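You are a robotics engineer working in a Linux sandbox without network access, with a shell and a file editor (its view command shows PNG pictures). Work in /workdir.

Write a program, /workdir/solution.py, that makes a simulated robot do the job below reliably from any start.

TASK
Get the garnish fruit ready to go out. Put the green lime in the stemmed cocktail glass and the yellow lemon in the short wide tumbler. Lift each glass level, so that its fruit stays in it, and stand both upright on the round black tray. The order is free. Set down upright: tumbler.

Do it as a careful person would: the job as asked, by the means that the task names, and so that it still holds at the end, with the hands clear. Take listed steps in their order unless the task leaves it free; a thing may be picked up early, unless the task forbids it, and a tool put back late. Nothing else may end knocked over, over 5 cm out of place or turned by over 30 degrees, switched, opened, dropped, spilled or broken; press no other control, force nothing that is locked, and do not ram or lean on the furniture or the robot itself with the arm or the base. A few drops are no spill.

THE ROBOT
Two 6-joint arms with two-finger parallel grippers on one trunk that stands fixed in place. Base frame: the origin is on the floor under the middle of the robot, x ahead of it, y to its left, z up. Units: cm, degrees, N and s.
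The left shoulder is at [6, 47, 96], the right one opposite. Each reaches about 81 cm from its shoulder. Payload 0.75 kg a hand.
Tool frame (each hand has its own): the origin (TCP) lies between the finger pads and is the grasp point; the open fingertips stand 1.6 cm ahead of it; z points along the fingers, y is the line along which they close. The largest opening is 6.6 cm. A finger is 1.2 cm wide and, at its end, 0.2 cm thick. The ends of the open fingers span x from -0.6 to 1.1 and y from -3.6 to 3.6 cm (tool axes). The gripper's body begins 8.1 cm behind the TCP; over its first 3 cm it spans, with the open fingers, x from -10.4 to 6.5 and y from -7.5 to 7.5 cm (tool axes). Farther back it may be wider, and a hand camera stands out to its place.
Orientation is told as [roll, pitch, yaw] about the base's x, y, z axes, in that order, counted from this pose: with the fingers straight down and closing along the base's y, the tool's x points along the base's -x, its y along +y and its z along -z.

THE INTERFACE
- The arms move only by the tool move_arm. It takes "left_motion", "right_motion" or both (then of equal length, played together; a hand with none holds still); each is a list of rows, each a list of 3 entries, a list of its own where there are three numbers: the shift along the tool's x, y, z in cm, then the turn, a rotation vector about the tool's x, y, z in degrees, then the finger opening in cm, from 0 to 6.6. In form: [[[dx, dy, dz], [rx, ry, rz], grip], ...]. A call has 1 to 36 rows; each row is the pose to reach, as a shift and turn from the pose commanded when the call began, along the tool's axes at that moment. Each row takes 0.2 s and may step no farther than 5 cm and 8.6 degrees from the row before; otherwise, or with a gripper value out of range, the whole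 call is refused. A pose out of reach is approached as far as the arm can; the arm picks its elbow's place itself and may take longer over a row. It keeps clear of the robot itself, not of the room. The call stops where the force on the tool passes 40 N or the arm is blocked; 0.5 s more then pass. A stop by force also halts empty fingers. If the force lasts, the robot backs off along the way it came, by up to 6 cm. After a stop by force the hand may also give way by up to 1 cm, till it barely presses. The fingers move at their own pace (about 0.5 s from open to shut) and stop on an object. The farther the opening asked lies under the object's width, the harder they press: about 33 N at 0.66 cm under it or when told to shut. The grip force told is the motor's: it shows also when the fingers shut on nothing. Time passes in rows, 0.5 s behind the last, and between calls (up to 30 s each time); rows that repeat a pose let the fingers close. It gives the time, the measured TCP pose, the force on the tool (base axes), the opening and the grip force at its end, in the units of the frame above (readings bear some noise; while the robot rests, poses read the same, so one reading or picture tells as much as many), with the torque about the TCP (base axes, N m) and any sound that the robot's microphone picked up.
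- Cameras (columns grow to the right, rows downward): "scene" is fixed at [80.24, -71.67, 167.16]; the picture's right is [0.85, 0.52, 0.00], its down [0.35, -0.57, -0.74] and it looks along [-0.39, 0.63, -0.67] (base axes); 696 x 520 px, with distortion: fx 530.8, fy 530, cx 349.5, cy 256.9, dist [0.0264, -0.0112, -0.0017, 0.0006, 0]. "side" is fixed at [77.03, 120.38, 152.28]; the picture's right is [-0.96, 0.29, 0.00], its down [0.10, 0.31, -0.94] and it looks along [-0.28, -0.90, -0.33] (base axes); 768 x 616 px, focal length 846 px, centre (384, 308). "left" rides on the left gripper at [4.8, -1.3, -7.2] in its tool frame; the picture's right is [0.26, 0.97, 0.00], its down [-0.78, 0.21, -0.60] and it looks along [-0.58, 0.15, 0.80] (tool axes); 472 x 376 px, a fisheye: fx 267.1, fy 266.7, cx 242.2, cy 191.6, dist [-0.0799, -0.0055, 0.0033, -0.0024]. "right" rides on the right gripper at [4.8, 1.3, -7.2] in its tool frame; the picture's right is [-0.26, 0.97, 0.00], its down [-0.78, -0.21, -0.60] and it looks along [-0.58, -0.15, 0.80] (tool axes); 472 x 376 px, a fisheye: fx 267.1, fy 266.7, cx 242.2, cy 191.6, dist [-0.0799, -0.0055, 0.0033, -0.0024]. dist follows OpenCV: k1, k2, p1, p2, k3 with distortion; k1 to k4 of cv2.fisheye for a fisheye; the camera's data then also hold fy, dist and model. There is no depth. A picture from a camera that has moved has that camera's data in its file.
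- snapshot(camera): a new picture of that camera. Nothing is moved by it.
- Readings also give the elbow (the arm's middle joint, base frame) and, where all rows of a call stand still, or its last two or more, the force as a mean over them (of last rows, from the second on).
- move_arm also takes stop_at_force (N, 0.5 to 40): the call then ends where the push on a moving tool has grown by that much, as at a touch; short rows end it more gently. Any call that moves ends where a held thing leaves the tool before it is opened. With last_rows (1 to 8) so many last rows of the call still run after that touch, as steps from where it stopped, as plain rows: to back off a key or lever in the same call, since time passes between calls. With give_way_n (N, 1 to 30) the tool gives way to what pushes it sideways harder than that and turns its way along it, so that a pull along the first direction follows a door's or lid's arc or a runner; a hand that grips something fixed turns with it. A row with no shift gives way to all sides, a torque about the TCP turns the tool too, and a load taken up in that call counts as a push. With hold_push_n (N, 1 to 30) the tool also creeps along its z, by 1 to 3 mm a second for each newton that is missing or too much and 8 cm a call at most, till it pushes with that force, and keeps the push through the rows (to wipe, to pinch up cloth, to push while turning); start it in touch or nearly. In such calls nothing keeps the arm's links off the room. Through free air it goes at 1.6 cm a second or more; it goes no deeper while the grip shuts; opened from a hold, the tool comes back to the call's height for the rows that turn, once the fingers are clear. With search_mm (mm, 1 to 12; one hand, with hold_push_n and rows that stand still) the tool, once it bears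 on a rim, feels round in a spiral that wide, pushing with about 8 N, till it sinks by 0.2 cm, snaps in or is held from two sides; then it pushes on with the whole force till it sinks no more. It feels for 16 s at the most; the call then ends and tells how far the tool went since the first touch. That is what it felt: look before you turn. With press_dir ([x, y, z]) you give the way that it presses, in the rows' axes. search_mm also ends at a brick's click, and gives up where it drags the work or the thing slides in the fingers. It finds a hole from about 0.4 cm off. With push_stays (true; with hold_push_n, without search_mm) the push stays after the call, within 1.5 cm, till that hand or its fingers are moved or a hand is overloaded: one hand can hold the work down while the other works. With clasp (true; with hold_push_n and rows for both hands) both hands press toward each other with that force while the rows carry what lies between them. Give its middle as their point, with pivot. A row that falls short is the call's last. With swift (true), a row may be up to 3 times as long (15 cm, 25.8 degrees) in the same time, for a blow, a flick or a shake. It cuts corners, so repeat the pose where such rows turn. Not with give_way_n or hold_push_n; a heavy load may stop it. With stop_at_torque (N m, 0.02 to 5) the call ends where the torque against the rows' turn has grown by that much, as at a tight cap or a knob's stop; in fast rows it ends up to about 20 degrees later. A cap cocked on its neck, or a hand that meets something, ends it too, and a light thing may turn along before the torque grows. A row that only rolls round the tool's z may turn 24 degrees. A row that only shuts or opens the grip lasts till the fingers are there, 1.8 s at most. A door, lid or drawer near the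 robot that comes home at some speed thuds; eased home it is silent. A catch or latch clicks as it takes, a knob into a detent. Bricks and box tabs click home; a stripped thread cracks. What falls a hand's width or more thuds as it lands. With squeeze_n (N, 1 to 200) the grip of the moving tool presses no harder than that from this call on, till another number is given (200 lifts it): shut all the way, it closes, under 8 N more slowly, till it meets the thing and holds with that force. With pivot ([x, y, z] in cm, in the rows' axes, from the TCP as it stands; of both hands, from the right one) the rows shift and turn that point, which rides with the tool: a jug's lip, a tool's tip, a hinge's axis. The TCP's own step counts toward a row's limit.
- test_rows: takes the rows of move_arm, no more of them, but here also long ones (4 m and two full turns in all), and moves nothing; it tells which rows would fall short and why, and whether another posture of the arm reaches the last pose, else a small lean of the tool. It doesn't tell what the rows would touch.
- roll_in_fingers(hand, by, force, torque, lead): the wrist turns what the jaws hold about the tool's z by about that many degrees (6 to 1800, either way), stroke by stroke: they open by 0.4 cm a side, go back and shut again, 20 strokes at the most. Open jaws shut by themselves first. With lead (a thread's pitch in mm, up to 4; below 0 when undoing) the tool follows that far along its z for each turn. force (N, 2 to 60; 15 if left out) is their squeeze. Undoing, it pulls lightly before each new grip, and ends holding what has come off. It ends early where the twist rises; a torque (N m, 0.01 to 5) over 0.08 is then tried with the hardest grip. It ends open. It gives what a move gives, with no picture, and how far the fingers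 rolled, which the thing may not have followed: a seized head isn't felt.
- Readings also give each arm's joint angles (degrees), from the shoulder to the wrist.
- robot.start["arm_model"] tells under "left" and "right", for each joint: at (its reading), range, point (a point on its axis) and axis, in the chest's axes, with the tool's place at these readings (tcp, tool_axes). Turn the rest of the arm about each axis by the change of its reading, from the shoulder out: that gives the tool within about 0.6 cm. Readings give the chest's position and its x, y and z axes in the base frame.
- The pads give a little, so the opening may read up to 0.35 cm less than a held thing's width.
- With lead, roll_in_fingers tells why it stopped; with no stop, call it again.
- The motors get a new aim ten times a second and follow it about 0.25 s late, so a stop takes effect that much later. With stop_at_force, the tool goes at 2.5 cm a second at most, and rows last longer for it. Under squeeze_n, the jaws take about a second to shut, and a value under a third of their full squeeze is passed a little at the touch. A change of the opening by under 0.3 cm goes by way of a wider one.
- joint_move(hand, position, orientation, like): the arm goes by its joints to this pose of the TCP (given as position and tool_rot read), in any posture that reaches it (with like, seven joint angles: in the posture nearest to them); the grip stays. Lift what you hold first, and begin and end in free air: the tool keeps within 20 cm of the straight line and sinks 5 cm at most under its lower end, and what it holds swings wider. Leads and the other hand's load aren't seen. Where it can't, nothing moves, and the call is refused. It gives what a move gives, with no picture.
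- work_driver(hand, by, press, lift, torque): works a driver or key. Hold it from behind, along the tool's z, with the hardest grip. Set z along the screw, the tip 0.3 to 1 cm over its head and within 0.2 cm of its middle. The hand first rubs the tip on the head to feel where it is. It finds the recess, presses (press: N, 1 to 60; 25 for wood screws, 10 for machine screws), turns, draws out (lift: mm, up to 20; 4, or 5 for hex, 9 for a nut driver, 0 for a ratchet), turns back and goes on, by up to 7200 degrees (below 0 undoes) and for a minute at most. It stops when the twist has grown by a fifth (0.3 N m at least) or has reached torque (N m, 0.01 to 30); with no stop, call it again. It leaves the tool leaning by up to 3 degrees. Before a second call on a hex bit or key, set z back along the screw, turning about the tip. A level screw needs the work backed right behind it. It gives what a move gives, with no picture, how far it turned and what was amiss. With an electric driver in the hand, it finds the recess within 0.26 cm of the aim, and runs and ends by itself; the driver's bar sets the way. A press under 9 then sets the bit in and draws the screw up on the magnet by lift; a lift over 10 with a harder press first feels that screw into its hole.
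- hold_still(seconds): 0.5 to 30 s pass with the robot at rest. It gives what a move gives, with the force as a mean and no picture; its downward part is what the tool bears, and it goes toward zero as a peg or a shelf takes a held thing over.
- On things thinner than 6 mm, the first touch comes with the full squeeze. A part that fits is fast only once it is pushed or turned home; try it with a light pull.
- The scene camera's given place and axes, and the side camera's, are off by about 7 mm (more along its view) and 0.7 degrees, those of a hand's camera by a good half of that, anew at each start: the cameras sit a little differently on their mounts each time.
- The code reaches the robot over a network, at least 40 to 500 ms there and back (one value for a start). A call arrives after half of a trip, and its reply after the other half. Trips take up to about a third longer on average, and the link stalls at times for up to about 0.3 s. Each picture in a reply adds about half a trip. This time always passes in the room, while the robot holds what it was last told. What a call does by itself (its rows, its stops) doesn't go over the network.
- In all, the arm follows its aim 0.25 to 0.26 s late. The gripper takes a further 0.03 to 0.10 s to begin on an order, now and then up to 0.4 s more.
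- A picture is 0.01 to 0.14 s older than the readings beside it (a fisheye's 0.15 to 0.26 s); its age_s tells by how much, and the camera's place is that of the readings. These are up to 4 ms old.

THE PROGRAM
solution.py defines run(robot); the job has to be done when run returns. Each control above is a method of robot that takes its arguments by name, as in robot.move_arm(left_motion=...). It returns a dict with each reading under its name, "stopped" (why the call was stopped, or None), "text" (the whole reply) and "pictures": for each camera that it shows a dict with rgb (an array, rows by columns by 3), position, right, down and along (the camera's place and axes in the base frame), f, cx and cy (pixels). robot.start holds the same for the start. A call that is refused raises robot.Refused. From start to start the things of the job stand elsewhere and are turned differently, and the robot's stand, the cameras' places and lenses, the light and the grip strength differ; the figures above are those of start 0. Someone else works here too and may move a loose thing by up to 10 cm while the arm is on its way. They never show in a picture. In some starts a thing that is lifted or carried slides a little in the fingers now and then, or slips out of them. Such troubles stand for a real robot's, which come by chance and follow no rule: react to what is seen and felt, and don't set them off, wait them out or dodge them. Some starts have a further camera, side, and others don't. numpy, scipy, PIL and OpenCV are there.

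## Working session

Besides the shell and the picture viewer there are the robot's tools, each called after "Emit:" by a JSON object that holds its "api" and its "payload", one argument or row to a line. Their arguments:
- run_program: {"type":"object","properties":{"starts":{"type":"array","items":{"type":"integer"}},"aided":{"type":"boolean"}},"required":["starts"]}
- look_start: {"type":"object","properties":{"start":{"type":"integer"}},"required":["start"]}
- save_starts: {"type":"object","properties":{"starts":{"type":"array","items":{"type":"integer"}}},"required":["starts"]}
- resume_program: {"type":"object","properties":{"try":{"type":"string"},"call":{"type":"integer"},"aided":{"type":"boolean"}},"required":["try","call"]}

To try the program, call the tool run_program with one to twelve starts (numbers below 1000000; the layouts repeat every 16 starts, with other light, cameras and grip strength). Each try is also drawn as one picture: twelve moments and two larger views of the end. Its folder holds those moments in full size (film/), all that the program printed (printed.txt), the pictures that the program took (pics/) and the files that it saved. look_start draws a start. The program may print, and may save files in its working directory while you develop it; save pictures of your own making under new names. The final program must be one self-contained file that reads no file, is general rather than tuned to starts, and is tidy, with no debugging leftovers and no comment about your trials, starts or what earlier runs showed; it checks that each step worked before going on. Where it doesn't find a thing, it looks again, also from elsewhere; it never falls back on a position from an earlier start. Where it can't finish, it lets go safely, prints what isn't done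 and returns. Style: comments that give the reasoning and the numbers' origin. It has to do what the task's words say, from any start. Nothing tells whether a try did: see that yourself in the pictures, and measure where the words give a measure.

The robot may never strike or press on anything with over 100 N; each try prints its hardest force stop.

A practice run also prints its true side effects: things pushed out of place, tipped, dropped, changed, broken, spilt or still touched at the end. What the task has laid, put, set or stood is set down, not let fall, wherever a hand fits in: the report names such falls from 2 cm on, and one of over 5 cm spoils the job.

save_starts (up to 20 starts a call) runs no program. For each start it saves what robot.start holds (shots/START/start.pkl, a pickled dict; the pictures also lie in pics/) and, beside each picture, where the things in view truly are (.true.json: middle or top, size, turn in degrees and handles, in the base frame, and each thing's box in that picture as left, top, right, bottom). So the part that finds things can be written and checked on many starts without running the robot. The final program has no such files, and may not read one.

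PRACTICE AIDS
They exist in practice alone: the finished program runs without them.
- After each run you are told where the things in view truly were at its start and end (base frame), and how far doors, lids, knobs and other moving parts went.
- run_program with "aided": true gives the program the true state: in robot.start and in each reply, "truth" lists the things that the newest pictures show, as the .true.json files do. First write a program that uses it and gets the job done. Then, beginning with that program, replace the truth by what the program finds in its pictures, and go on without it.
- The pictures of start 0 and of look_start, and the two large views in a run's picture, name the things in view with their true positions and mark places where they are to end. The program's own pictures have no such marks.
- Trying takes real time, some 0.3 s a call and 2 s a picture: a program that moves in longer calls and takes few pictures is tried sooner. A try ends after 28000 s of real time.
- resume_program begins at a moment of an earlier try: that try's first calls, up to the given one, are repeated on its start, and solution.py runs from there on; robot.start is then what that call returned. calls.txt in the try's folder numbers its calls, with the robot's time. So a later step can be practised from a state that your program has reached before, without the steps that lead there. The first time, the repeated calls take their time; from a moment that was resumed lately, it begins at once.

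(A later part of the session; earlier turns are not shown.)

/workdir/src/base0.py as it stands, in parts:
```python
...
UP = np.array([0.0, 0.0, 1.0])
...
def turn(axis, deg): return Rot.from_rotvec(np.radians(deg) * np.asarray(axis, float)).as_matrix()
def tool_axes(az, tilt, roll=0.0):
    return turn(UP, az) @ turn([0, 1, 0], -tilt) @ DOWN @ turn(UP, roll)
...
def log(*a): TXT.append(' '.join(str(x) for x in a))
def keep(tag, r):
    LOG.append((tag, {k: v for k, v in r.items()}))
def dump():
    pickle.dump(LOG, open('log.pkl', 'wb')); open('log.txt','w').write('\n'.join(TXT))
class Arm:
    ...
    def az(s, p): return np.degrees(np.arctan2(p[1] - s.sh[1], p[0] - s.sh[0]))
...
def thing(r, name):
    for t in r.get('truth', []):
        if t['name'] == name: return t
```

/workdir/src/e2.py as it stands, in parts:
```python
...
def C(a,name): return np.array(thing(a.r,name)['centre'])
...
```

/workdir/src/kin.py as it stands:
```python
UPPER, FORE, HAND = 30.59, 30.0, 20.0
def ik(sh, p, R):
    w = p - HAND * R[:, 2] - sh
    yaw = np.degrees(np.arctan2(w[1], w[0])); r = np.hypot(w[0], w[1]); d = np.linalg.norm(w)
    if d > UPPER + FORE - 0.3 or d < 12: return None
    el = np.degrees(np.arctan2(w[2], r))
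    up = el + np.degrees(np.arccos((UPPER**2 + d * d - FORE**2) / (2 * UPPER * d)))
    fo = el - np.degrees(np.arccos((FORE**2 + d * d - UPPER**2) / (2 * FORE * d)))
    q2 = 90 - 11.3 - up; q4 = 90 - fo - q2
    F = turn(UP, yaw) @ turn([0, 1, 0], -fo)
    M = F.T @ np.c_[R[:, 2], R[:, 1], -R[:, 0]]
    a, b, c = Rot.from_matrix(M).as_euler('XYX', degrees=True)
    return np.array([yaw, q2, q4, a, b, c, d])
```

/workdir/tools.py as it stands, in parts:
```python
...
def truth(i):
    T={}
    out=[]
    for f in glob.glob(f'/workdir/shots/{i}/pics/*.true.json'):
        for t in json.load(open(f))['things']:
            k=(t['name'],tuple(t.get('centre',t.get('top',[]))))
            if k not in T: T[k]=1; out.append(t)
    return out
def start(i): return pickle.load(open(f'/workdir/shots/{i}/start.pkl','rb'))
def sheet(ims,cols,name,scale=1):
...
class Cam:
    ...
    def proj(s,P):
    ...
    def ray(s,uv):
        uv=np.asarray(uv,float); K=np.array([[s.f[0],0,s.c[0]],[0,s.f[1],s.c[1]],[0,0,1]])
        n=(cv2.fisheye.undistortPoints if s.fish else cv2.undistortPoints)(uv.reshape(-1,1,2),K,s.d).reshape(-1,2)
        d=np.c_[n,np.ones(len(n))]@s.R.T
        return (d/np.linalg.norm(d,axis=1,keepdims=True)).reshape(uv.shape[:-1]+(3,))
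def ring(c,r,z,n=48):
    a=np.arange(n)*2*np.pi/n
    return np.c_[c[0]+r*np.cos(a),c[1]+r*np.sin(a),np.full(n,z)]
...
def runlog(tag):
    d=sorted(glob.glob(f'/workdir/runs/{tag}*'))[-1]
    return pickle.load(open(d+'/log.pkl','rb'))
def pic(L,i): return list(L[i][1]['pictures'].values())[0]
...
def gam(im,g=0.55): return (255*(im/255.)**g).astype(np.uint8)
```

View /workdir/v/a.png

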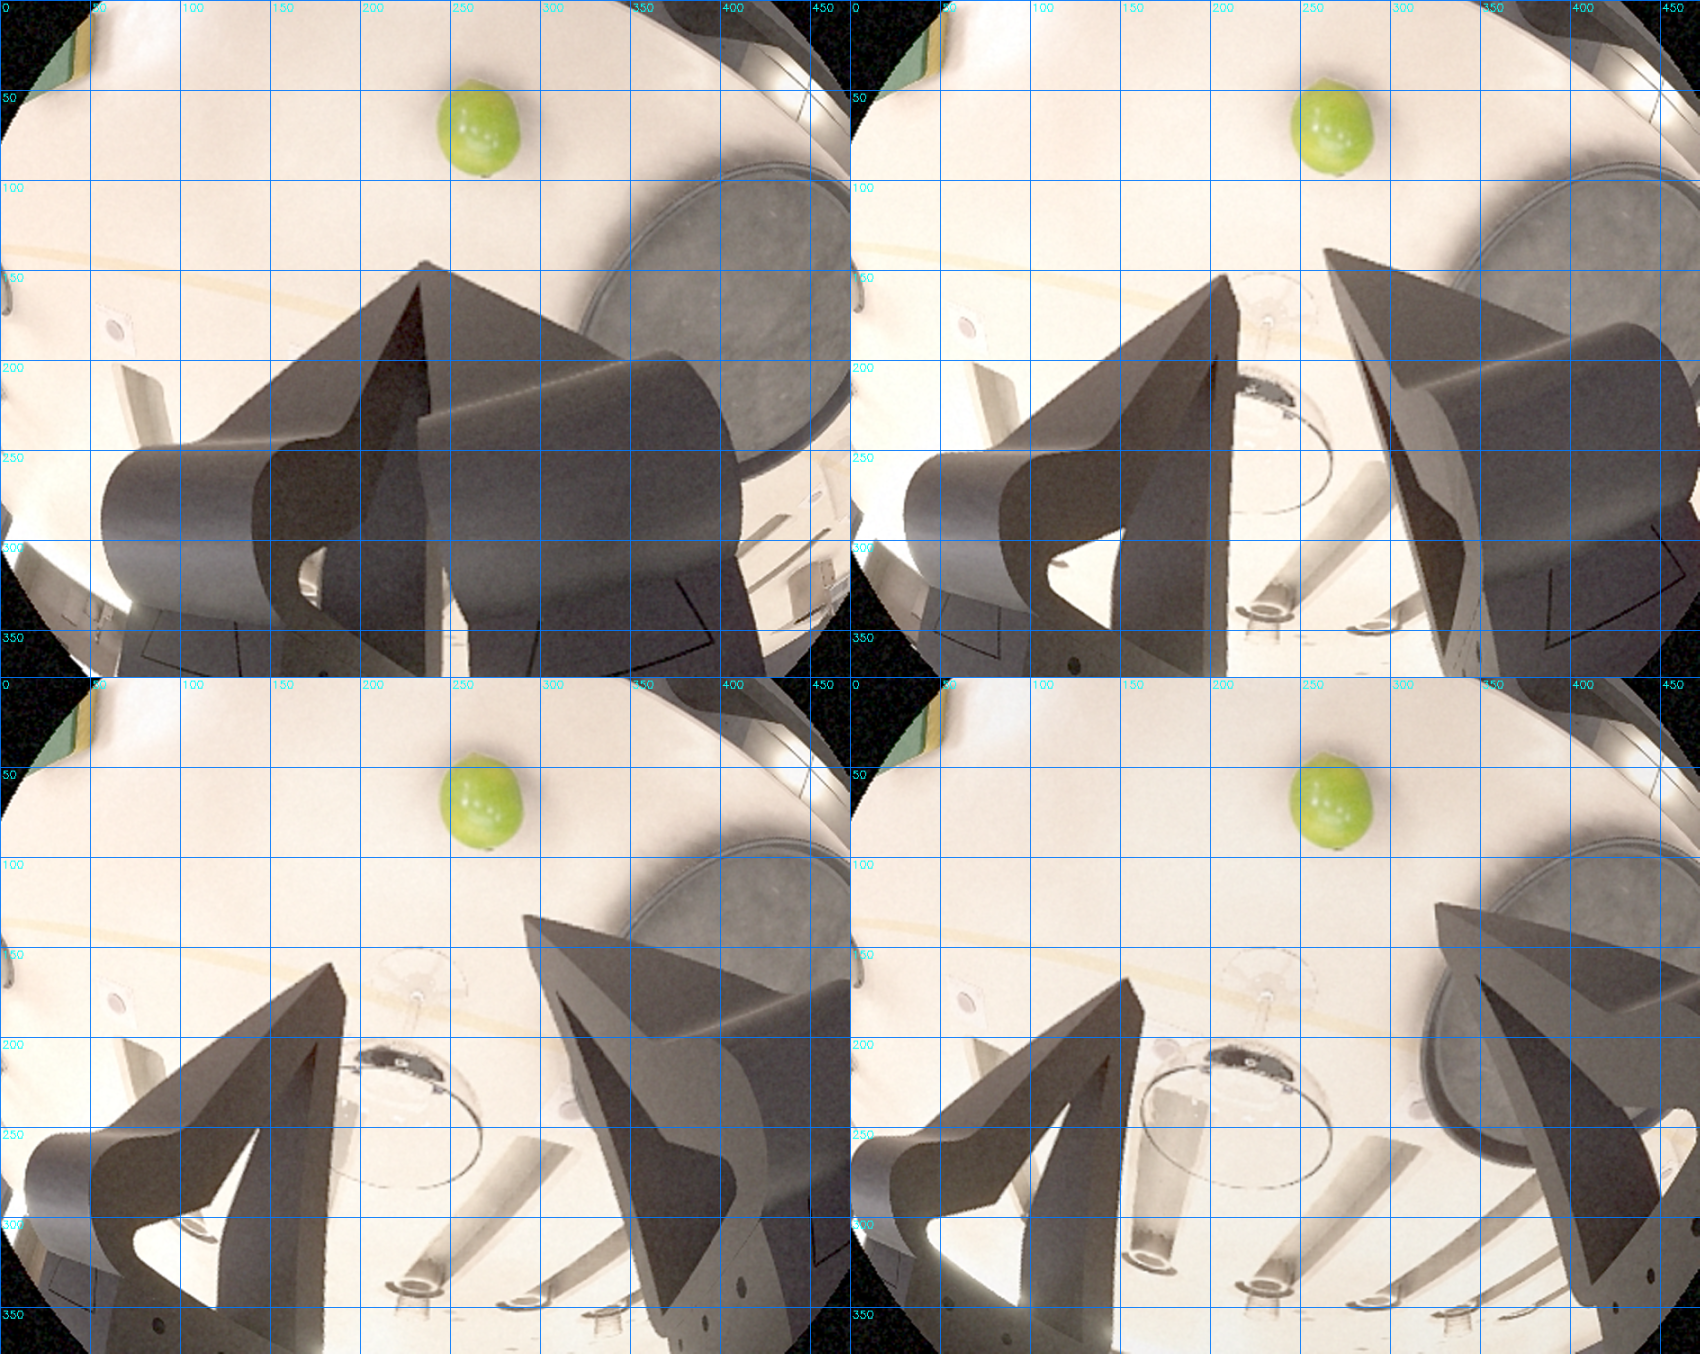

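View /workdir/v/b.png

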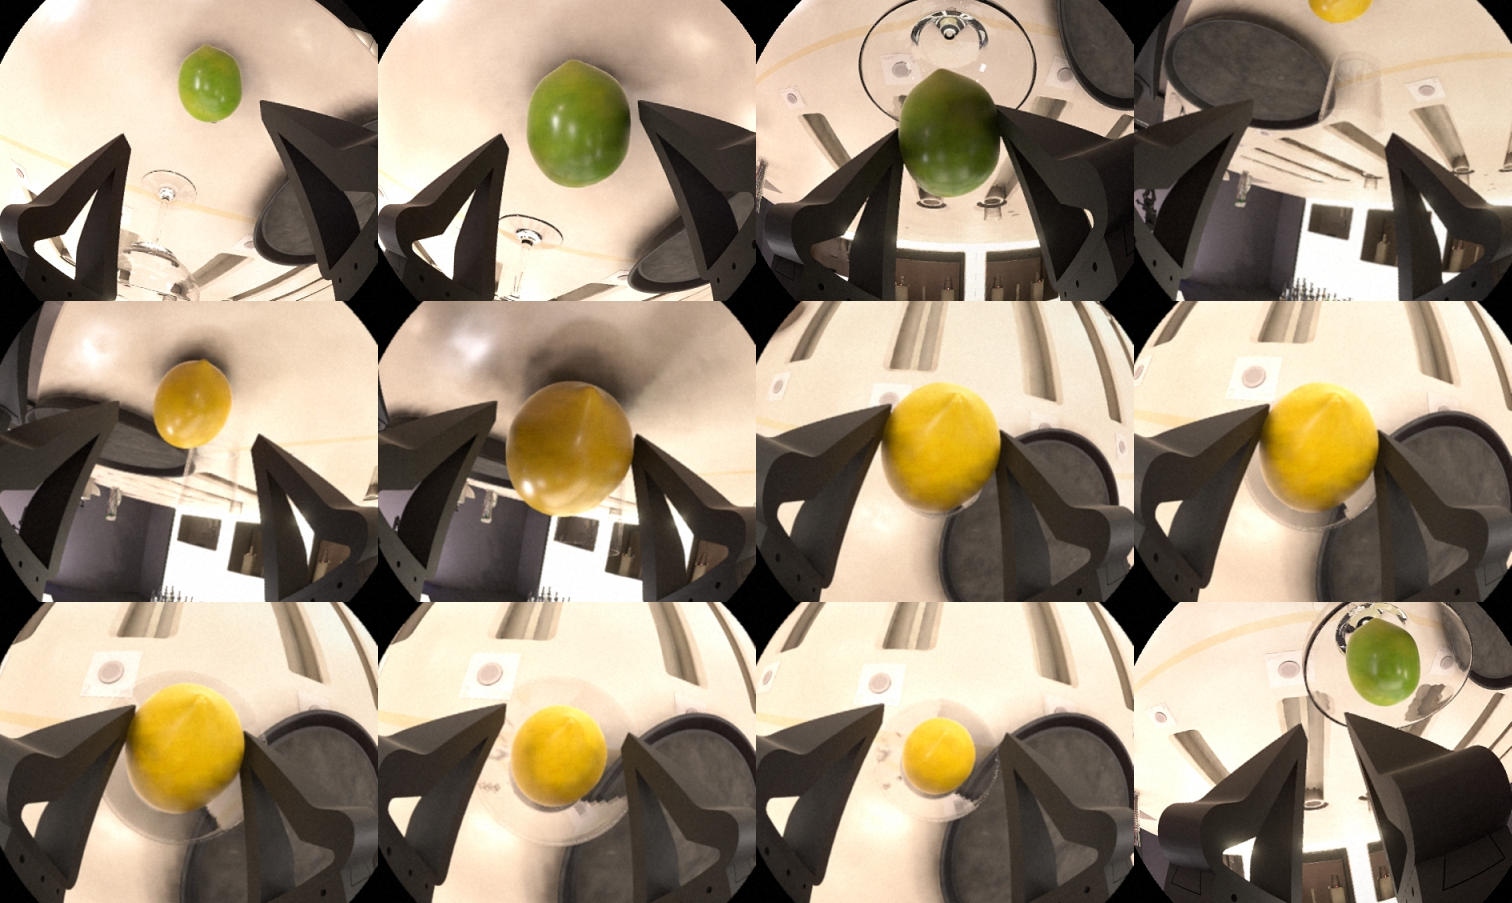

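```bash
cd /workdir; cat > t1.py <<'E'
from tools import *
np.set_printoptions(suppress=True,precision=2)
L=runlog('003')
p=dict(pic(L,2)); p.update(position=[4.8,1.3,-7.2],right=[-.256,.9667,0],down=[-.774,-.205,-.599],along=[-.579,-.153,.801])
c=Cam(p)
from scipy.optimize import least_squares
obs=[((154.4,167.8),[.6,-3.3,1.6]),((163.3,186.7),[-.6,-3.3,1.6]),((325,125.5),[.6,3.3,1.6]),((236,145),[.6,0,1.6]),((184,158.5),[.6,-2,1.6]),((290.5,132),[.6,2,1.6]),((326.5,146),[-.6,3.3,1.6])]
o0=c.o.copy()
def f(x):
    c.o=o0+x; return np.concatenate([c.proj(P)-np.array(u)+.5 for u,P in obs])
r=least_squares(f,np.zeros(3)); print(r.x,r.fun); f(r.x)
for u,y in [((91.7,254.4),-3.3),((22,285),-3.3),((146,374),-3.3),((153,280),-3.3),((191.7,240),0),((139,285),0)]:
    d=c.ray(u); print(u,c.o+d*(y-c.o[1])/d[1])
d=c.ray((91.7,254.4)); K=c.o+d*(-3.3-c.o[1])/d[1]
for u in ((111,245.5),(345,199)):
    d=c.ray(u); print('outer knee',c.o+d*(K[2]-c.o[2])/d[2],c.o+d*(K[0]-c.o[0])/d[0])
# rectified side views of the glasses
ims=[]
for i,name in ((12,'cocktail glass'),(9,'cocktail glass'),(12,'tumbler'),(3,'tumbler')):
    s=start(i); cam=Cam(s['pictures']['side']); t=[t for t in truth(i) if t['name']==name][0]; C=np.array(t['centre'])
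    v=C-cam.o; v[2]=0; v/=np.linalg.norm(v); u=np.array([v[1],-v[0],0])
    X,Z=np.meshgrid(np.arange(-8,8,1/25),np.arange(109,86,-1/25))
    P=np.stack([C[0]+X*u[0],C[1]+X*u[1],Z],-1); m=cam.proj(P).astype(np.float32)
    im=cv2.remap(cam.rgb,m[...,0],m[...,1],cv2.INTER_CUBIC)
    im[::25,::25]=(255,0,0); im[1::25,::25]=(255,0,0); ims.append(im)
sheet(ims,4,'v/a.png')
E
python3 t1.py
```

```text
[-0.18  0.05  0.23] [-0.46 -2.96  2.52  2.05 -0.69 -1.1  -1.08 -1.66 -0.46 -2.01 -0.86 -0.85
  1.23  6.79]
(91.7, 254.4) [ 1.25 -3.3  -3.56]
(22, 285) [ 2.62 -3.3  -5.62]
(146, 374) [-2.03 -3.3  -5.65]
(153, 280) [-1.49 -3.3  -2.34]
(191.7, 240) [ 2.22  0.   -4.51]
(139, 285) [ 3.03  0.   -5.81]
outer knee [ 1.47 -2.46 -3.56] [ 1.25 -2.71 -3.33]
outer knee [ 1.54  2.39 -3.56] [ 1.25  2.49 -3.24]
```

View /workdir/v/a.png

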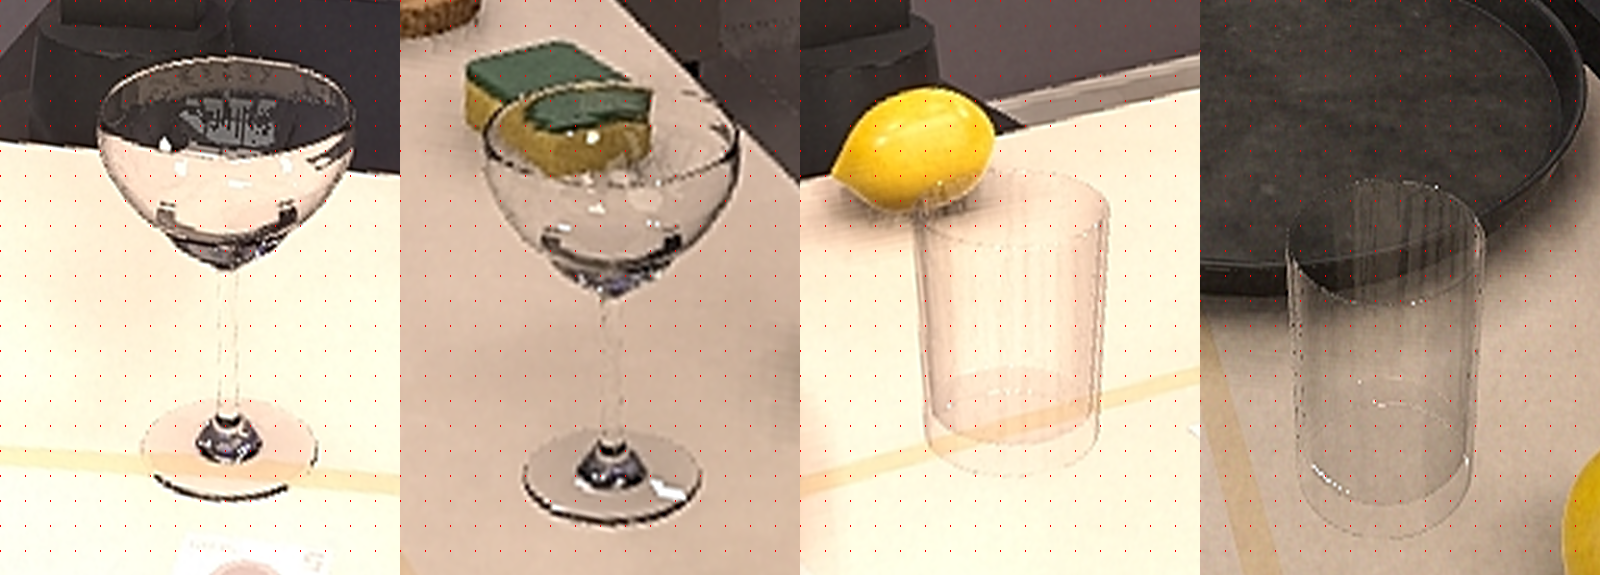

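```bash
cd /workdir; cat > t1.py <<'E'
from tools import *
ims=[]
for i,y in ((0,-47),(13,-47),(3,-47),(4,47)):
    s=start(i); cam=Cam(s['pictures']['side'])
    X,Z=np.meshgrid(np.arange(-14,9,1/18),np.arange(-22,4,1/18))
    P=np.stack([30-X,0*X+y,115.85-Z],-1); m=cam.proj(P).astype(np.float32)
    im=gam(cv2.remap(cam.rgb,m[...,0],m[...,1],cv2.INTER_CUBIC),.6)
    for a in (0,1):
      for b in (0,1): im[a::36,b::36]=(255,0,0)
    cv2.circle(im,(14*18,22*18),4,(0,255,0),-1); ims.append(im)
sheet(ims,4,'v/a.png')
E
python3 t1.py
```

```text
(no output)
```

View /workdir/v/a.png

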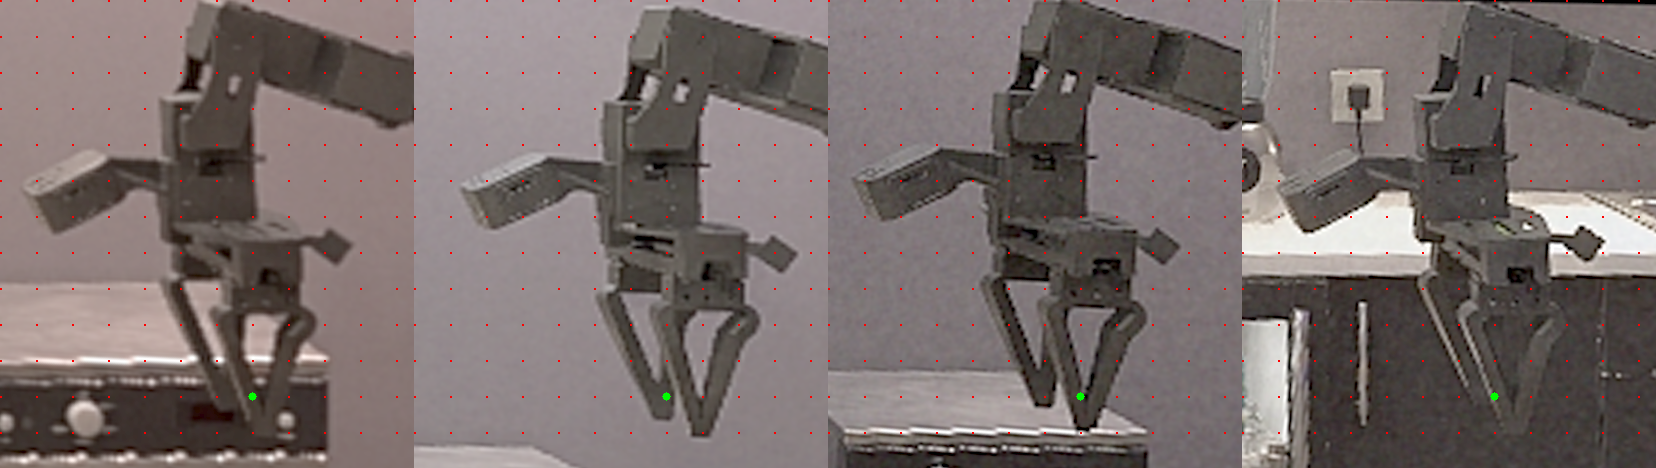

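```bash
cd /workdir; python3 -c "
from tools import *
L=runlog('003')
for i,(t,r) in enumerate(L):
    if t=='snap': continue
    x=[l for l in r['text'].split('\n') if not l.startswith(('left_','right_','chest','time_s','left joints','right joints'))]
    if x and x!=['done']: print(i,t,x)
" | cut -c1-330 | head -20
cat > src/e3.py <<'E'
def run(robot):
    try: go(robot)
    finally: dump()
def snap(robot,*cams):
    for c in cams: keep('snap', robot.snapshot(camera=c))
def unit(az): return np.array([np.cos(np.radians(az)), np.sin(np.radians(az)), 0])
def C(a,name): return np.array(thing(a.r,name)['centre'])
def wrap(x,p=360): return (x+p/2)%p-p/2
def fix(a,g,n=3):
    for k in range(n):
        if np.abs(g-a.p).max()<.15: break
        a.go(a.cp+(g-a.p),hold=1,tag='fix')
def go(robot):
    L, a = Arm(robot, 'left'), Arm(robot, 'right')
    p=np.array([53,-38,114.]); R=tool_axes(a.az(p),25)
    a.go(p,R,tag='A'); a.go(hold=5,tag='wait')
    for d in ([0,0,.3],)*3+([0,0,-.3],)*4+([0,.3,0],)*3+([0,-.3,0],)*3+([0,0,8],[0,0,2],[0,0,-10]):
        a.go(a.cp+d,tag=str(d))
    c=C(a,'lime'); az=a.az(c); yaw=az+wrap(thing(a.r,'lime')['yaw']-az,180)
    R=tool_axes(yaw,0)
    a.go(c+[0,0,20],R,tag='high')
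    a.go(c+[0,0,8],R,hold=8,tag='pre'); c=C(a,'lime')
    a.go(c+[0,0,8],R,tag='pre')
    a.go(c+[0,0,.8],R,step=1.5,tag='at')
    a.go(grip=0,hold=4,squeeze_n=15,tag='shut')
    a.go(a.cp+[0,0,16],tag='up')
    c=C(a,'cocktail glass'); R=tool_axes(a.az(c),30)
    a.go([c[0],c[1],109],R,hold=8,tag='over')
    d=C(a,'cocktail glass')-C(a,'lime'); d[2]=0
    a.go(a.cp+d,tag='align')
    a.go(a.cp+[0,0,102.1-C(a,'lime')[2]],step=1,tag='down')
    a.go(grip=a.w+.9,hold=3,tag='open')
    a.go(a.cp+[0,0,8],step=1.5,tag='up')
    a.watch=('lime','cocktail glass')
    c=C(a,'cocktail glass'); az=a.az(c); u=unit(az); R=tool_axes(az,66)
    g=np.r_[c[:2],95.0]
    a.go(g-12*u+[0,0,14],tool_axes(az,45),grip=4,tag='back')
    a.go(g-10*u+[0,0,3],R,tag='low'); log(a.q); snap(robot,'right','side')
    a.go(g-5*u+[0,0,.5],R,step=1,tag='near'); snap(robot,'right')
    a.go(g,R,step=1,tag='at'); fix(a,g); snap(robot,'right','side'); log(a.q)
    a.go(grip=0,hold=4,squeeze_n=200,tag='shut'); snap(robot,'right')
    a.go(a.cp+[0,0,4.5],step=.7,tag='lift'); snap(robot,'right','side')
    T=C(a,'round tray'); d=T+[0,-5,0]; d[2]=a.cp[2]; az=a.az(d); u=unit(az)
    a.go(d,tool_axes(az,66),step=1.5,tag='carry'); log(a.q); snap(robot,'right','side')
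    a.go(a.cp-[0,0,2],step=.5,tag='down')
    for k in range(6): a.go(a.cp-[0,0,.5],step=.25,hold=2,tag='down')
    a.go(grip=4,hold=3,tag='open'); snap(robot,'right','side')
    a.go(a.cp-10*u+[0,0,2.5],step=1,tag='out')
    a.go(a.cp-3*u+[0,0,12],tag='up')
    a.go([30,-47,116],tool_axes(0,0),grip=6.6,tag='home'); log(a.q)
    a=L; a.watch=('tumbler',)
    c=C(a,'tumbler'); az=a.az(c); sgn=1
    R=turn(unit(az),-sgn*3)@tool_axes(az,25)
    a.go([c[0],c[1],107],R,grip=2.5,tag='over glass'); a.go(hold=8,tag='wait'); c=C(a,'tumbler')
    g=c+sgn*3.8*unit(az+90); g[2]=98.4
    a.go(g+[0,0,5],R,tag='pre'); snap(robot,a.side)
    a.go(g,R,step=1,tag='in'); fix(a,g); snap(robot,a.side)
    a.go(grip=0,hold=4,squeeze_n=200,tag='shut'); snap(robot,a.side,'side')
    a.go(a.cp+[0,0,2],step=0.7,tag='lift')
    a.go(a.cp+[0,0,2.5],step=0.7,tag='lift'); snap(robot,a.side,'side')
    d=T+unit(a.az(T)+180)*9.5
    az2=a.az(d); g2=d+sgn*3.8*unit(az2+90); g2[2]=a.cp[2]
    a.go(g2,turn(UP,az2-az)@R,step=1.5,tag='carry'); snap(robot,a.side,'side')
    a.go(a.cp-[0,0,6],step=.3,stop_at_force=20,tag='down')
    a.go(grip=2.0,hold=3,tag='open'); snap(robot,a.side,'side')
    a.go(a.cp+[0,0,8],step=1,tag='up')
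    a.go([30,47,116],tool_axes(0,0),grip=6.6,tag='home'); snap(robot,'scene')
E
cat src/base0.py src/kin.py src/e3.py > solution.py
```

```text
60 right:up ['stopped in row 4 (right hand): the held thing left the tool; the commanded pose is now the measured one']
61 right:home ['heard: thud, thud']
95 left:turn ['left hand out of reach, approached as far as the arm can: row 11 (row 11: the arm is stretched; short by 0.6 cm and 6.0 degrees)']
```

Emit:
{"api": "run_program", "payload": {
  "starts": [7],
  "aided": true
}}

```text
start 7: the program ran to its end; ended at 116 s after 84 calls; force stops 0; side effects: tray was pushed out of place; picture: runs/004_start7/film.png
truly, at the start (base frame, cm): lime middle [37.3, -31.1, 92.3], turned 150.0 degrees; cocktail glass middle [54.3, -28.0, 97.0], turned 112.0 degrees; lemon middle [37.3, 36.3, 92.8], turned 27.0 degrees; tumbler middle [57.9, 37.3, 94.6], turned 24.0 degrees; round tray middle [51.0, 5.0, 91.3], turned -90.0 degrees; sponge middle [42.0, -61.0, 91.6]; plastic cup middle [45.0, 71.0, 94.4], turned -90.0 degrees; plastic cup middle [56.0, 71.0, 94.4], turned 10.0 degrees; plastic cup middle [41.0, 81.0, 94.4], turned 60.0 degrees
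truly, at the end (base frame, cm): lime middle [49.6, -12.8, 102.2], turned -137.0 degrees; cocktail glass middle [49.0, -13.4, 97.4], turned 139.0 degrees; lemon middle [37.3, 36.3, 92.8], turned 27.0 degrees; tumbler middle [44.5, 12.3, 94.6], turned -9.0 degrees; round tray middle [48.6, -8.3, 91.3], turned -90.0 degrees; sponge middle [42.0, -61.0, 91.6]; plastic cup middle [45.0, 71.0, 94.4], turned -90.0 degrees; plastic cup middle [56.0, 71.0, 94.4], turned 10.0 degrees; plastic cup middle [41.0, 81.0, 94.4], turned 60.0 degrees
truly, parts that move: lane five send button slides from 0 (shut) to 2 (open) mm: -0 at the start, -0 to -0 on the way, -0 at the end; lane six send button slides from 0 (shut) to 2 (open) mm: -0 at the start, -0 to -0 on the way, -0 at the end; lane four send button slides from 0 (shut) to 2 (open) mm: -0 at the start, -0 to -0 on the way, -0 at the end; lane three send button slides from 0 (shut) to 2 (open) mm: -0 at the start, -0 to -0 on the way, -0 at the end; lane two send button slides from 0 (shut) to 2 (open) mm: -0 at the start, -0 to -0 on the way, -0 at the end; lane one send button slides from 0 (shut) to 2 (open) mm: -0 at the start, -0 to -0 on the way, -0 at the end
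```

```bash
cd /workdir; sed 's/  */ /g; s/, / /g; s/\. / /g' runs/004*/log.txt
```

```text
0 r A [ 52.7 -38.2 113.7] e [-0.3 -0.1 -0.3] F [-15 -3 -10.] w 6.6 0.0 
1 r wait [ 52.8 -38.1 113.8] e [-0.2 -0.1 -0.2] F [-15 -3 -10.] w 6.6 0.1 
2 r [0 0 0.3] [ 52.9 -38.1 114.1] e [-0.1 -0.1 -0.2] F [-18 -4 -12.] w 6.6 0.0 
3 r [0 0 0.3] [ 52.9 -38 114.4] e [-0.1 -0 -0.2] F [-16 -4 -13.] w 6.6 0.0 
4 r [0 0 0.3] [ 52.9 -38.1 114.7] e [-0.1 -0.1 -0.2] F [-18 -3 -13.] w 6.6 0.1 
5 r [0 0 -0.3] [ 53 -38 114.7] e [-0 -0 0.1] F [-1 -0 4.] w 6.6 0.0 
6 r [0 0 -0.3] [ 53.1 -38 114.4] e [ 0.1 -0 0.1] F [7 2 8.] w 6.6 0.0 
7 r [0 0 -0.3] [ 53.1 -38 113.9] e [ 0.1 -0 -0.1] F [10 2 9.] w 6.6 0.0 
8 r [0 0 -0.3] [ 53.2 -38 113.6] e [ 0.2 0 -0.1] F [10 3 9.] w 6.6 0.2 
9 r [0 0.3 0] [ 53.2 -37.8 113.5] e [ 0.1 -0.1 -0.2] F [5 0 5.] w 6.6 0.1 
10 r [0 0.3 0] [ 53.1 -37.5 113.5] e [ 0.1 -0.1 -0.2] F [-0 -1 1.] w 6.6 0.0 
11 r [0 0.3 0] [ 53 -37.2 113.5] e [ 0 -0.1 -0.2] F [-4 -1 -2.] w 6.6 0.0 
12 r [0 -0.3 0] [ 53.1 -37.3 113.5] e [ 0.1 0.1 -0.2] F [2 1 4.] w 6.6 0.1 
13 r [0 -0.3 0] [ 53.1 -37.6 113.5] e [ 0.1 0.1 -0.2] F [7 2 7.] w 6.6 0.1 
14 r [0 -0.3 0] [ 53.2 -37.9 113.5] e [ 0.2 0.1 -0.2] F [8 3 7.] w 6.6 0.0 
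15 r [0 0 8] [ 53 -38 121.6] e [ 0 0 -0.1] F [-20 -4 -19.] w 6.6 0.1 
16 r [0 0 2] [ 53 -38 124.] e [0 0 0.3] F [-6 1 -3.] w 6.6 0.1 
17 r [0 0 -10] [ 53.5 -37.9 112.6] e [ 0.5 0.1 -1.1] F [19 5 11.] w 6.6 0.0 
18 r high [ 38 -31 111.7] e [ 0.7 0.1 -0.6] F [15 6 8.] w 6.6 0.0 
19 r pre [ 37.4 -31.2 100.2] e [ 0.1 -0 -0.1] F [7 4 5.] w 6.6 0.0 
20 r pre [ 37.4 -31.2 100.2] e [ 0.1 -0 -0.1] F [6 4 4.] w 6.6 0.2 
21 r at [ 37.5 -31.1 93.6] e [0.2 0 0.5] F [2 1 7.] w 6.6 0.1 
22 r shut [ 37.4 -31.1 93.4] e [ 0.1 -0 0.3] F [-4 -1 2.] w 4.46 12.7 
23 r up [ 37.5 -31 107.9] e [ 0.2 0.1 -1.2] F [-2 -1 -9.] w 4.46 12.3 
24 r over [ 54.1 -28 108.6] e [-0.2 -0 -0.3] F [-16 -5 -7.] w 4.46 12.4 
25 r align [ 54.2 -28.3 108.4] e [ 0.2 0.2 -0.6] F [11 4 6.] w 4.46 12.1 
26 r down [ 54.1 -28.4 102.9] e [ 0.1 0.1 -0 ] F [6 4 8.] w 4.46 12.4 
27 r open [ 54.1 -28.4 102.9] e [0.1 0.1 0 ] F [4 1 3.] w 5.35 0.1 
28 r up [ 54 -28.5 110 ] e [-0 0 -0.9] F [-12 -4 -10.] w 5.35 0.0 
29 r back [ 43.5 -32.5 108.6] e [ 0.4 0.1 -0.4] F [12 3 6.] w 4.03 0.1 ([55.1 -28.3 101.8] 27) ([54.3 -28.2 97.0] 0)
30 r low [ 45.1 -31.8 98.5] e [0.1 0.1 0.5] F [2 0 7.] w 4.03 0.0 ([55.1 -28.3 101.8] 27) ([54.3 -28.2 97.0] 0)
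[ 21.1 -8.8 0 140.6 -1.3 -17.9 0.9]
33 r near [ 49.3 -30.2 95.3] e [-0.3 -0.1 -0.2] F [-11 -5 3.] w 4.03 0.1 ([55.1 -28.3 101.8] 27) ([54.3 -28.2 97.0] 0)
35 r at [ 54 -28.4 94.9] e [-0.3 -0.2 -0.1] F [-13 -5 2.] w 4.03 0.1 ([55.1 -28.3 101.8] 27) ([54.3 -28.2 97.0] 0)
36 r fix [ 54.4 -28.2 95 ] e [-0.2 -0.2 -0.1] F [-13 -6 0.] w 4.03 0.1 ([55.1 -28.3 101.8] 27) ([54.3 -28.2 97.0] 0)
[ 21.2 12.1 0 121.9 -0.3 -19.7 0.1]
39 r shut [ 54.4 -28.2 95 ] e [-0.2 -0.1 -0.1] F [-9 -5 3.] w 0.72 19.4 ([55.3 -28.6 101.8] 19) ([54.5 -28.8 97.0] 0)
41 r lift [ 54.4 -28.2 97.2] e [-0.2 -0.1 -2.4] F [ -0 -0 -14.] w 0.7 20.1 ([55.4 -28.5 104.0] 18) ([54.5 -28.8 99.2] 1)
44 r carry [51 -0.5 98.6] e [-0 -0.5 -1 ] F [-17 -10 1.] w 0.7 20.1 ([52.0 -0.5 105.3] 20) ([51.4 -1.0 100.5] 1)
[ 45.9 28.1 0 86.7 26.5 0.3 -27.2]
47 r down [51 -0 97.3] e [ 0 -0 -0.3] F [1 1 4.] w 0.7 20.3 ([52.1 -0.1 104.0] 20) ([51.5 -0.6 99.2] 1)
48 r down [51 -0 96.7] e [ 0 -0 -0.4] F [3 3 4.] w 0.7 20.7 ([52.0 0.1 103.5] 20) ([51.4 -0.5 98.7] 1)
49 r down [51 -0 96.3] e [-0 -0 -0.4] F [3 3 4.] w 0.7 20.6 ([51.9 0.1 103.0] 20) ([51.3 -0.4 98.2] 1)
50 r down [51 -0.1 95.8] e [-0 -0.1 -0.4] F [1 4 4.] w 0.7 19.4 ([51.9 0.1 102.6] 20) ([51.3 -0.4 97.7] 1)
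51 r down [51.1 -0 95.5] e [ 0.1 -0 -0.1] F [4 2 5.] w 0.7 19.8 ([52.0 0.2 102.3] 20) ([51.3 -0.3 97.5] 1)
52 r down [51.1 0.1 95.5] e [0.1 0.1 0.3] F [1 4 7.] w 0.72 19.7 ([52.0 0.4 102.3] 19) ([51.4 -0.2 97.5] 0)
53 r down [51.2 0.1 95.5] e [0.1 0.1 0.8] F [2 3 9.] w 0.72 20.0 ([52.1 0.4 102.3] 19) ([51.4 -0.2 97.5] 0)
54 r open [51 -0 94.6] e [ 0 -0 0.] F [2 4 6.] w 4.03 0.1 ([52.1 0.4 102.3] 19) ([51.4 -0.2 97.5] 0)
57 r out [44.4 -7.3 95.5] e [ 0.3 -0.1 -1.6] F [12 11 -4.] w 4.03 0.1 ([50.6 -1.9 102.3] 19) ([50.0 -2.4 97.5] 0)
58 r up [ 42.2 -9.4 107.1] e [ 0.2 -0 -2 ] F [ -1 -1 -10.] w 4.03 0.0 ([50.6 -1.9 102.3] 19) ([50.0 -2.4 97.5] 0)
59 r home [ 29.8 -46.9 115.9] e [-0.2 0.1 -0.1] F [-10 -0 -13.] w 6.6 0.1 ([50.6 -1.9 102.3] 19) ([50.0 -2.4 97.5] 0)
[ 0.3 -20.1 0 91.3 0 108.6 0.2]
60 l over glass [ 57.5 37.5 106.7] e [-0.4 0.2 -0.3] F [-17 3 -6.] w 2.54 0.0 ([57.9 37.3 94.6] 0)
61 l wait [ 57.7 37.4 106.8] e [-0.2 0.2 -0.2] F [-15 3 -6.] w 2.54 0.0 ([57.9 37.3 94.6] 0)
62 l pre [ 58.6 40.9 103.9] e [-0 -0.2 0.5] F [4 0 7.] w 2.54 0.1 ([57.9 37.3 94.6] 0)
64 l in [58.5 40.9 98.8] e [-0.1 -0.1 0.4] F [ 3 -0 7.] w 2.54 0.1 ([57.9 37.3 94.6] 0)
65 l fix [58.7 41 98.3] e [ 0 -0.1 0.3] F [ 4 -1 6.] w 2.54 0.0 ([57.9 37.3 94.6] 0)
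67 l shut [58.7 41 98.3] e [ 0 -0.1 0.3] F [ 4 -1 7.] w 0.5 20.0 ([58.0 37.5 94.7] 3)
70 l lift [58.4 41.1 99 ] e [-0.3 -0 -1.1] F [-14 1 -10.] w 0.48 19.9 ([57.9 37.5 95.3] 3)
71 l lift [ 58.6 41.1 101 ] e [-0.1 0 -1.6] F [-11 1 -11.] w 0.43 20.2 ([58.0 37.7 96.0] 3)
74 l carry [ 46.7 14.8 101.8] e [ 0 0.5 -0.7] F [-15 13 -9.] w 0.48 19.7 ([44.5 12.6 96.6] 8)
77 l down [47.4 14.8 99.4] e [0.7 0.6 2.9] F [-0 2 -3.] w 0.41 20.6 stopped in row 15 (left hand): the force on the tool changed by as much as was asked; the commanded pose now lies on the row's line as far along as the tool got ([44.8 12.2 94.9] 5)
78 l open [47.2 14.9 99.4] e [-0.1 0.1 -0 ] F [-8 5 -4.] w 2.02 0.1 ([44.5 12.3 94.6] 0)
81 l up [ 47.4 14.7 106.4] e [ 0 -0.1 -1 ] F [-5 4 -9.] w 2.02 0.1 ([44.5 12.3 94.6] 0)
82 l home [ 30.3 47 115.6] e [ 0.3 -0 -0.4] F [ 4 -1 -5.] w 6.58 0.0 ([44.5 12.3 94.6] 0)
```

```bash
cd /workdir
cat > src/vis0.py <<'E'
import cv2, numpy as np
from scipy.spatial.transform import Rotation as Rot
UP=np.array([0,0,1.])
class View:
    def __init__(s,p):
        s.rgb=np.ascontiguousarray(p['rgb']); s.eye=np.array(p['position'],float); s.axes=np.array([p['right'],p['down'],p['along']],float).T
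        s.f=np.array([p['f'],p.get('fy',p['f'])]); s.c=np.array([p['cx'],p['cy']]); s.fish=p.get('model')=='fisheye'; s.d=np.array(p.get('dist',np.zeros(5)),float)
        s._F={}; s.mask=np.ones(s.rgb.shape[:2],np.float32)
    def pix(s,Q):
        x,y,z=Q[...,0],Q[...,1],Q[...,2]; d=s.d.tolist()
        if s.fish:
            r=np.sqrt(x*x+y*y)+1e-6; t=np.minimum(np.arctan2(r,z),1.4); t2=t*t; k=t*(1+t2*(d[0]+t2*(d[1]+t2*(d[2]+t2*d[3]))))/r
            u,v=x*k,y*k
        else:
            z=np.maximum(z,1); x,y=x/z,y/z; r2=np.minimum(x*x+y*y,2); k=1+r2*(d[0]+r2*(d[1]+r2*d[4]))
            u=x*k+2*d[2]*x*y+d[3]*(r2+2*x*x); v=y*k+d[2]*(r2+2*y*y)+2*d[3]*x*y
        return u*float(s.f[0])+float(s.c[0]-OFF),v*float(s.f[1])+float(s.c[1]-OFF)
    def proj(s,P): return np.stack(s.pix((np.asarray(P,float)-s.eye)@s.axes),-1)
    def field(s,blur):
        if not s._F:
            g=np.log(s.rgb.astype(np.float32)@np.float32(WTS)+12)
            g=cv2.GaussianBlur(g,(0,0),SIG[s.fish])
            gx=cv2.Scharr(g,-1,1,0)/32; gy=cv2.Scharr(g,-1,0,1)/32; e=gx*gx+gy*gy
            bright=(g>np.percentile(g,90)-.5)&(s.mask>0)
            noise=max(np.percentile(e[bright],40),1e-6)
            n=s.mask/(cv2.GaussianBlur(e,(0,0),2.5)+KN*noise)
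            s._F[0]=np.dstack([(gy*gy-gx*gx)*n,-2*gx*gy*n]); s.g=g
        if blur not in s._F: s._F[blur]=cv2.GaussianBlur(s._F[0],(0,0),blur)
        return s._F[blur]
OFF=0.5; SIG={False:0.9,True:1.1}; KN=6; WTS=[.33,.4,.27]
class Shape:
    def __init__(s,rings,walls):
        s.ring=np.array([(r,z,w,a,2*np.pi*r/n) for r,z,w,n in rings for a in np.arange(n)*2*np.pi/n],np.float32)
        W=[]
        for (r0,z0),(r1,z1),w,n in walls:
            for t in (np.arange(n)+.5)/n:
                for side in (-1,1): W.append((r0+t*(r1-r0),z0+t*(z1-z0),w,side,(r1-r0)/n,(z1-z0)/n))
        s.wall=np.array(W,np.float32).reshape(-1,6)
    def outline(s,eye):
        eye=eye.astype(np.float32); H=len(eye)
        r,z,w,a,l=s.ring.T
        P=np.c_[r*np.cos(a),r*np.sin(a),z]; T=np.c_[-l*np.sin(a),l*np.cos(a),0*l]
        P,T,w=[np.broadcast_to(A,(H,)+A.shape) for A in (P,T,w)]
        r,z,w2,side,dr,dz=s.wall.T
        c=(r-dr/dz*(z-eye[:,2:]))/(np.hypot(eye[:,:1],eye[:,1:2])+1e-6)
        a=np.arctan2(eye[:,1:2],eye[:,:1])+side*np.arccos(np.clip(c,-1,1)); ca,sa=np.cos(a),np.sin(a)
        P2=np.stack([r*ca,r*sa,z+0*a],-1); T2=np.stack([dr*ca,dr*sa,dz+0*a],-1)
        return np.concatenate([P,P2],1),np.concatenate([T,T2],1),np.concatenate([w,w2*(np.abs(c)<1)],1)
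    def strokes(s,view,eye,axes):
        P,T,w=s.outline(eye); axes=axes.astype(np.float32)
        Q=(P-eye[:,None].astype(np.float32))@axes
        u,v=view.pix(Q); u2,v2=view.pix(Q+0.1*(T@axes))
        return u,v,10*(u2-u),10*(v2-v),w
    def score(s,view,eye,axes,blur):
        u,v,du,dv,w=s.strokes(view,eye,axes)
        F=cv2.remap(view.field(blur),u,v,cv2.INTER_LINEAR)
        l=np.sqrt(du*du+dv*dv)+1e-6
        m=(F[...,0]*(du*du-dv*dv)+F[...,1]*2*du*dv)/l
        return (w*m).sum(1)/(w*l).sum(1)
TUMBLER=Shape([(3.87,9.2,1,48),(3.5,0.05,.6,32),(3.3,1.3,.8,32)],[((3.5,0),(3.95,9.2),1,14),((3.32,1.3),(3.72,9.2),.5,10)])
COUPE=Shape([(5.05,13.9,1.5,56),(3.55,.1,.7,32)],[((.4,1.6),(.4,7.4),.5,6),((1.2,8),(2.6,9),1,3),((2.6,9),(3.6,10),1,3),((3.6,10),(4.4,11),1,3),((4.4,11),(4.85,12),1,2),((4.85,12),(5.1,13.2),1,2)])
TRAY=Shape([(17.5,2.4,1,120)],[])
def scan(shape,views,xs,ys,blur):
    X,Y=np.meshgrid(xs,ys,indexing='ij'); C=np.c_[X.ravel(),Y.ravel(),np.full(X.size,90.)]
    S=sum(np.concatenate([shape.score(v,v.eye-c,v.axes,blur) for c in np.array_split(C,1+len(C)//1000)]) for v in views)
    return C,S
def draw(im,shape,view,eye,axes,k,col=(255,0,0)):
    u,v,du,dv,w=shape.strokes(view,eye[None],axes[None])
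    for a,b,c in zip(u[0],v[0],w[0]):
        if c>0: cv2.circle(im,(int(round((a+.5)*k-.5)),int(round((b+.5)*k-.5))),1,col,-1)
E
cat > t2.py <<'E'
from tools import *
import sys,time,os; sys.path.insert(0,'src'); from vis0 import *
import vis0
np.set_printoptions(suppress=True,precision=2)
for i in sorted(int(x) for x in os.listdir('shots')):
    s=start(i); T={t['name']:np.array(t['centre']) for t in truth(i)}; v=View(s['pictures']['scene']); out=[]
    t0=time.time()
    for n,sh,ys in (('round tray',TRAY,(-25,25)),('cocktail glass',COUPE,(-55,-5)),('tumbler',TUMBLER,(5,52))):
        C,S=scan(sh,[v],np.arange(25,80,.5),np.arange(*ys,.5),1.0)
        c=C[S.argmax()]; far=np.linalg.norm(C[:,:2]-T[n][:2],axis=1)>3.5
        C2,S2=scan(sh,[v],c[0]+np.arange(-.5,.6,.1),c[1]+np.arange(-.5,.6,.1),.7); c=C2[S2.argmax()]
        out.append('%5.1f %5.1f  %.2f/%.2f'%(*(c-T[n])[:2],S[~far].max(),S[far].max()))
    print('%3d'%i,' | '.join(out),'%.1fs'%(time.time()-t0))
E
python3 t2.py
```

```text
  0   0.2   0.2  1.29/0.77 |   0.0   0.0  1.08/0.38 |   0.3   0.5  0.81/0.43 0.2s
  1  -0.7  -1.1  1.47/0.68 |  -0.6  -1.5  0.81/0.45 |  -0.1  -1.0  0.87/0.56 0.2s
  2   0.9  -0.1  1.10/0.78 |   0.4   0.1  1.01/0.64 |   0.9  -0.2  0.65/0.44 0.2s
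  3   0.5   0.4  1.38/0.82 |   0.3  -0.2  0.96/0.45 |   1.0   0.5  0.51/0.32 0.2s
  4   0.1   1.8  1.17/0.86 |  -0.3   1.1  0.81/0.34 |  -0.1   1.3  0.73/0.35 0.2s
  5  -0.7   0.8  1.21/0.55 |  -0.4   0.2  0.94/0.46 |  -0.8   1.4  0.80/0.44 0.1s
  6   1.2   2.3  1.26/0.93 |   1.6   2.3  0.79/0.49 |   1.2   2.1  0.94/0.66 0.2s
  7   1.4  -1.9  1.17/0.79 |   1.1  -0.8  0.97/0.35 |   0.9  -1.9  0.61/0.37 0.1s
  8   0.0  -0.1  1.17/0.79 |   0.4  -0.3  1.05/0.33 |   0.2   0.1  0.72/0.41 0.1s
  9   1.3   1.4  1.14/0.69 |   0.9   0.5  1.01/0.35 |   1.7   2.2  0.64/0.47 0.2s
 10   0.2   0.9  1.47/0.89 |   0.5   0.6  0.85/0.43 |   0.3   1.2  1.04/0.42 0.2s
 11  -1.6  -0.3  1.19/0.63 |  -1.2  -0.2  1.00/0.48 |  -1.4  -0.4  0.98/0.51 0.1s
 12   0.3  -2.1  1.23/0.88 |   0.3  -1.6  1.00/0.38 |   0.5  -1.8  0.62/0.35 0.1s
 13  -0.6   0.3  1.34/0.58 |  -0.3   0.6  0.94/0.46 |  -0.4   0.7  0.65/0.43 0.2s
 14  -1.3   0.3  1.36/0.51 |  -1.1   0.1  0.98/0.42 |  -0.9   0.6  0.56/0.36 0.2s
 15  -0.2   0.0  1.34/0.69 |   0.0  -0.2  1.02/0.56 |   0.3  -0.3  0.72/0.36 0.2s
```

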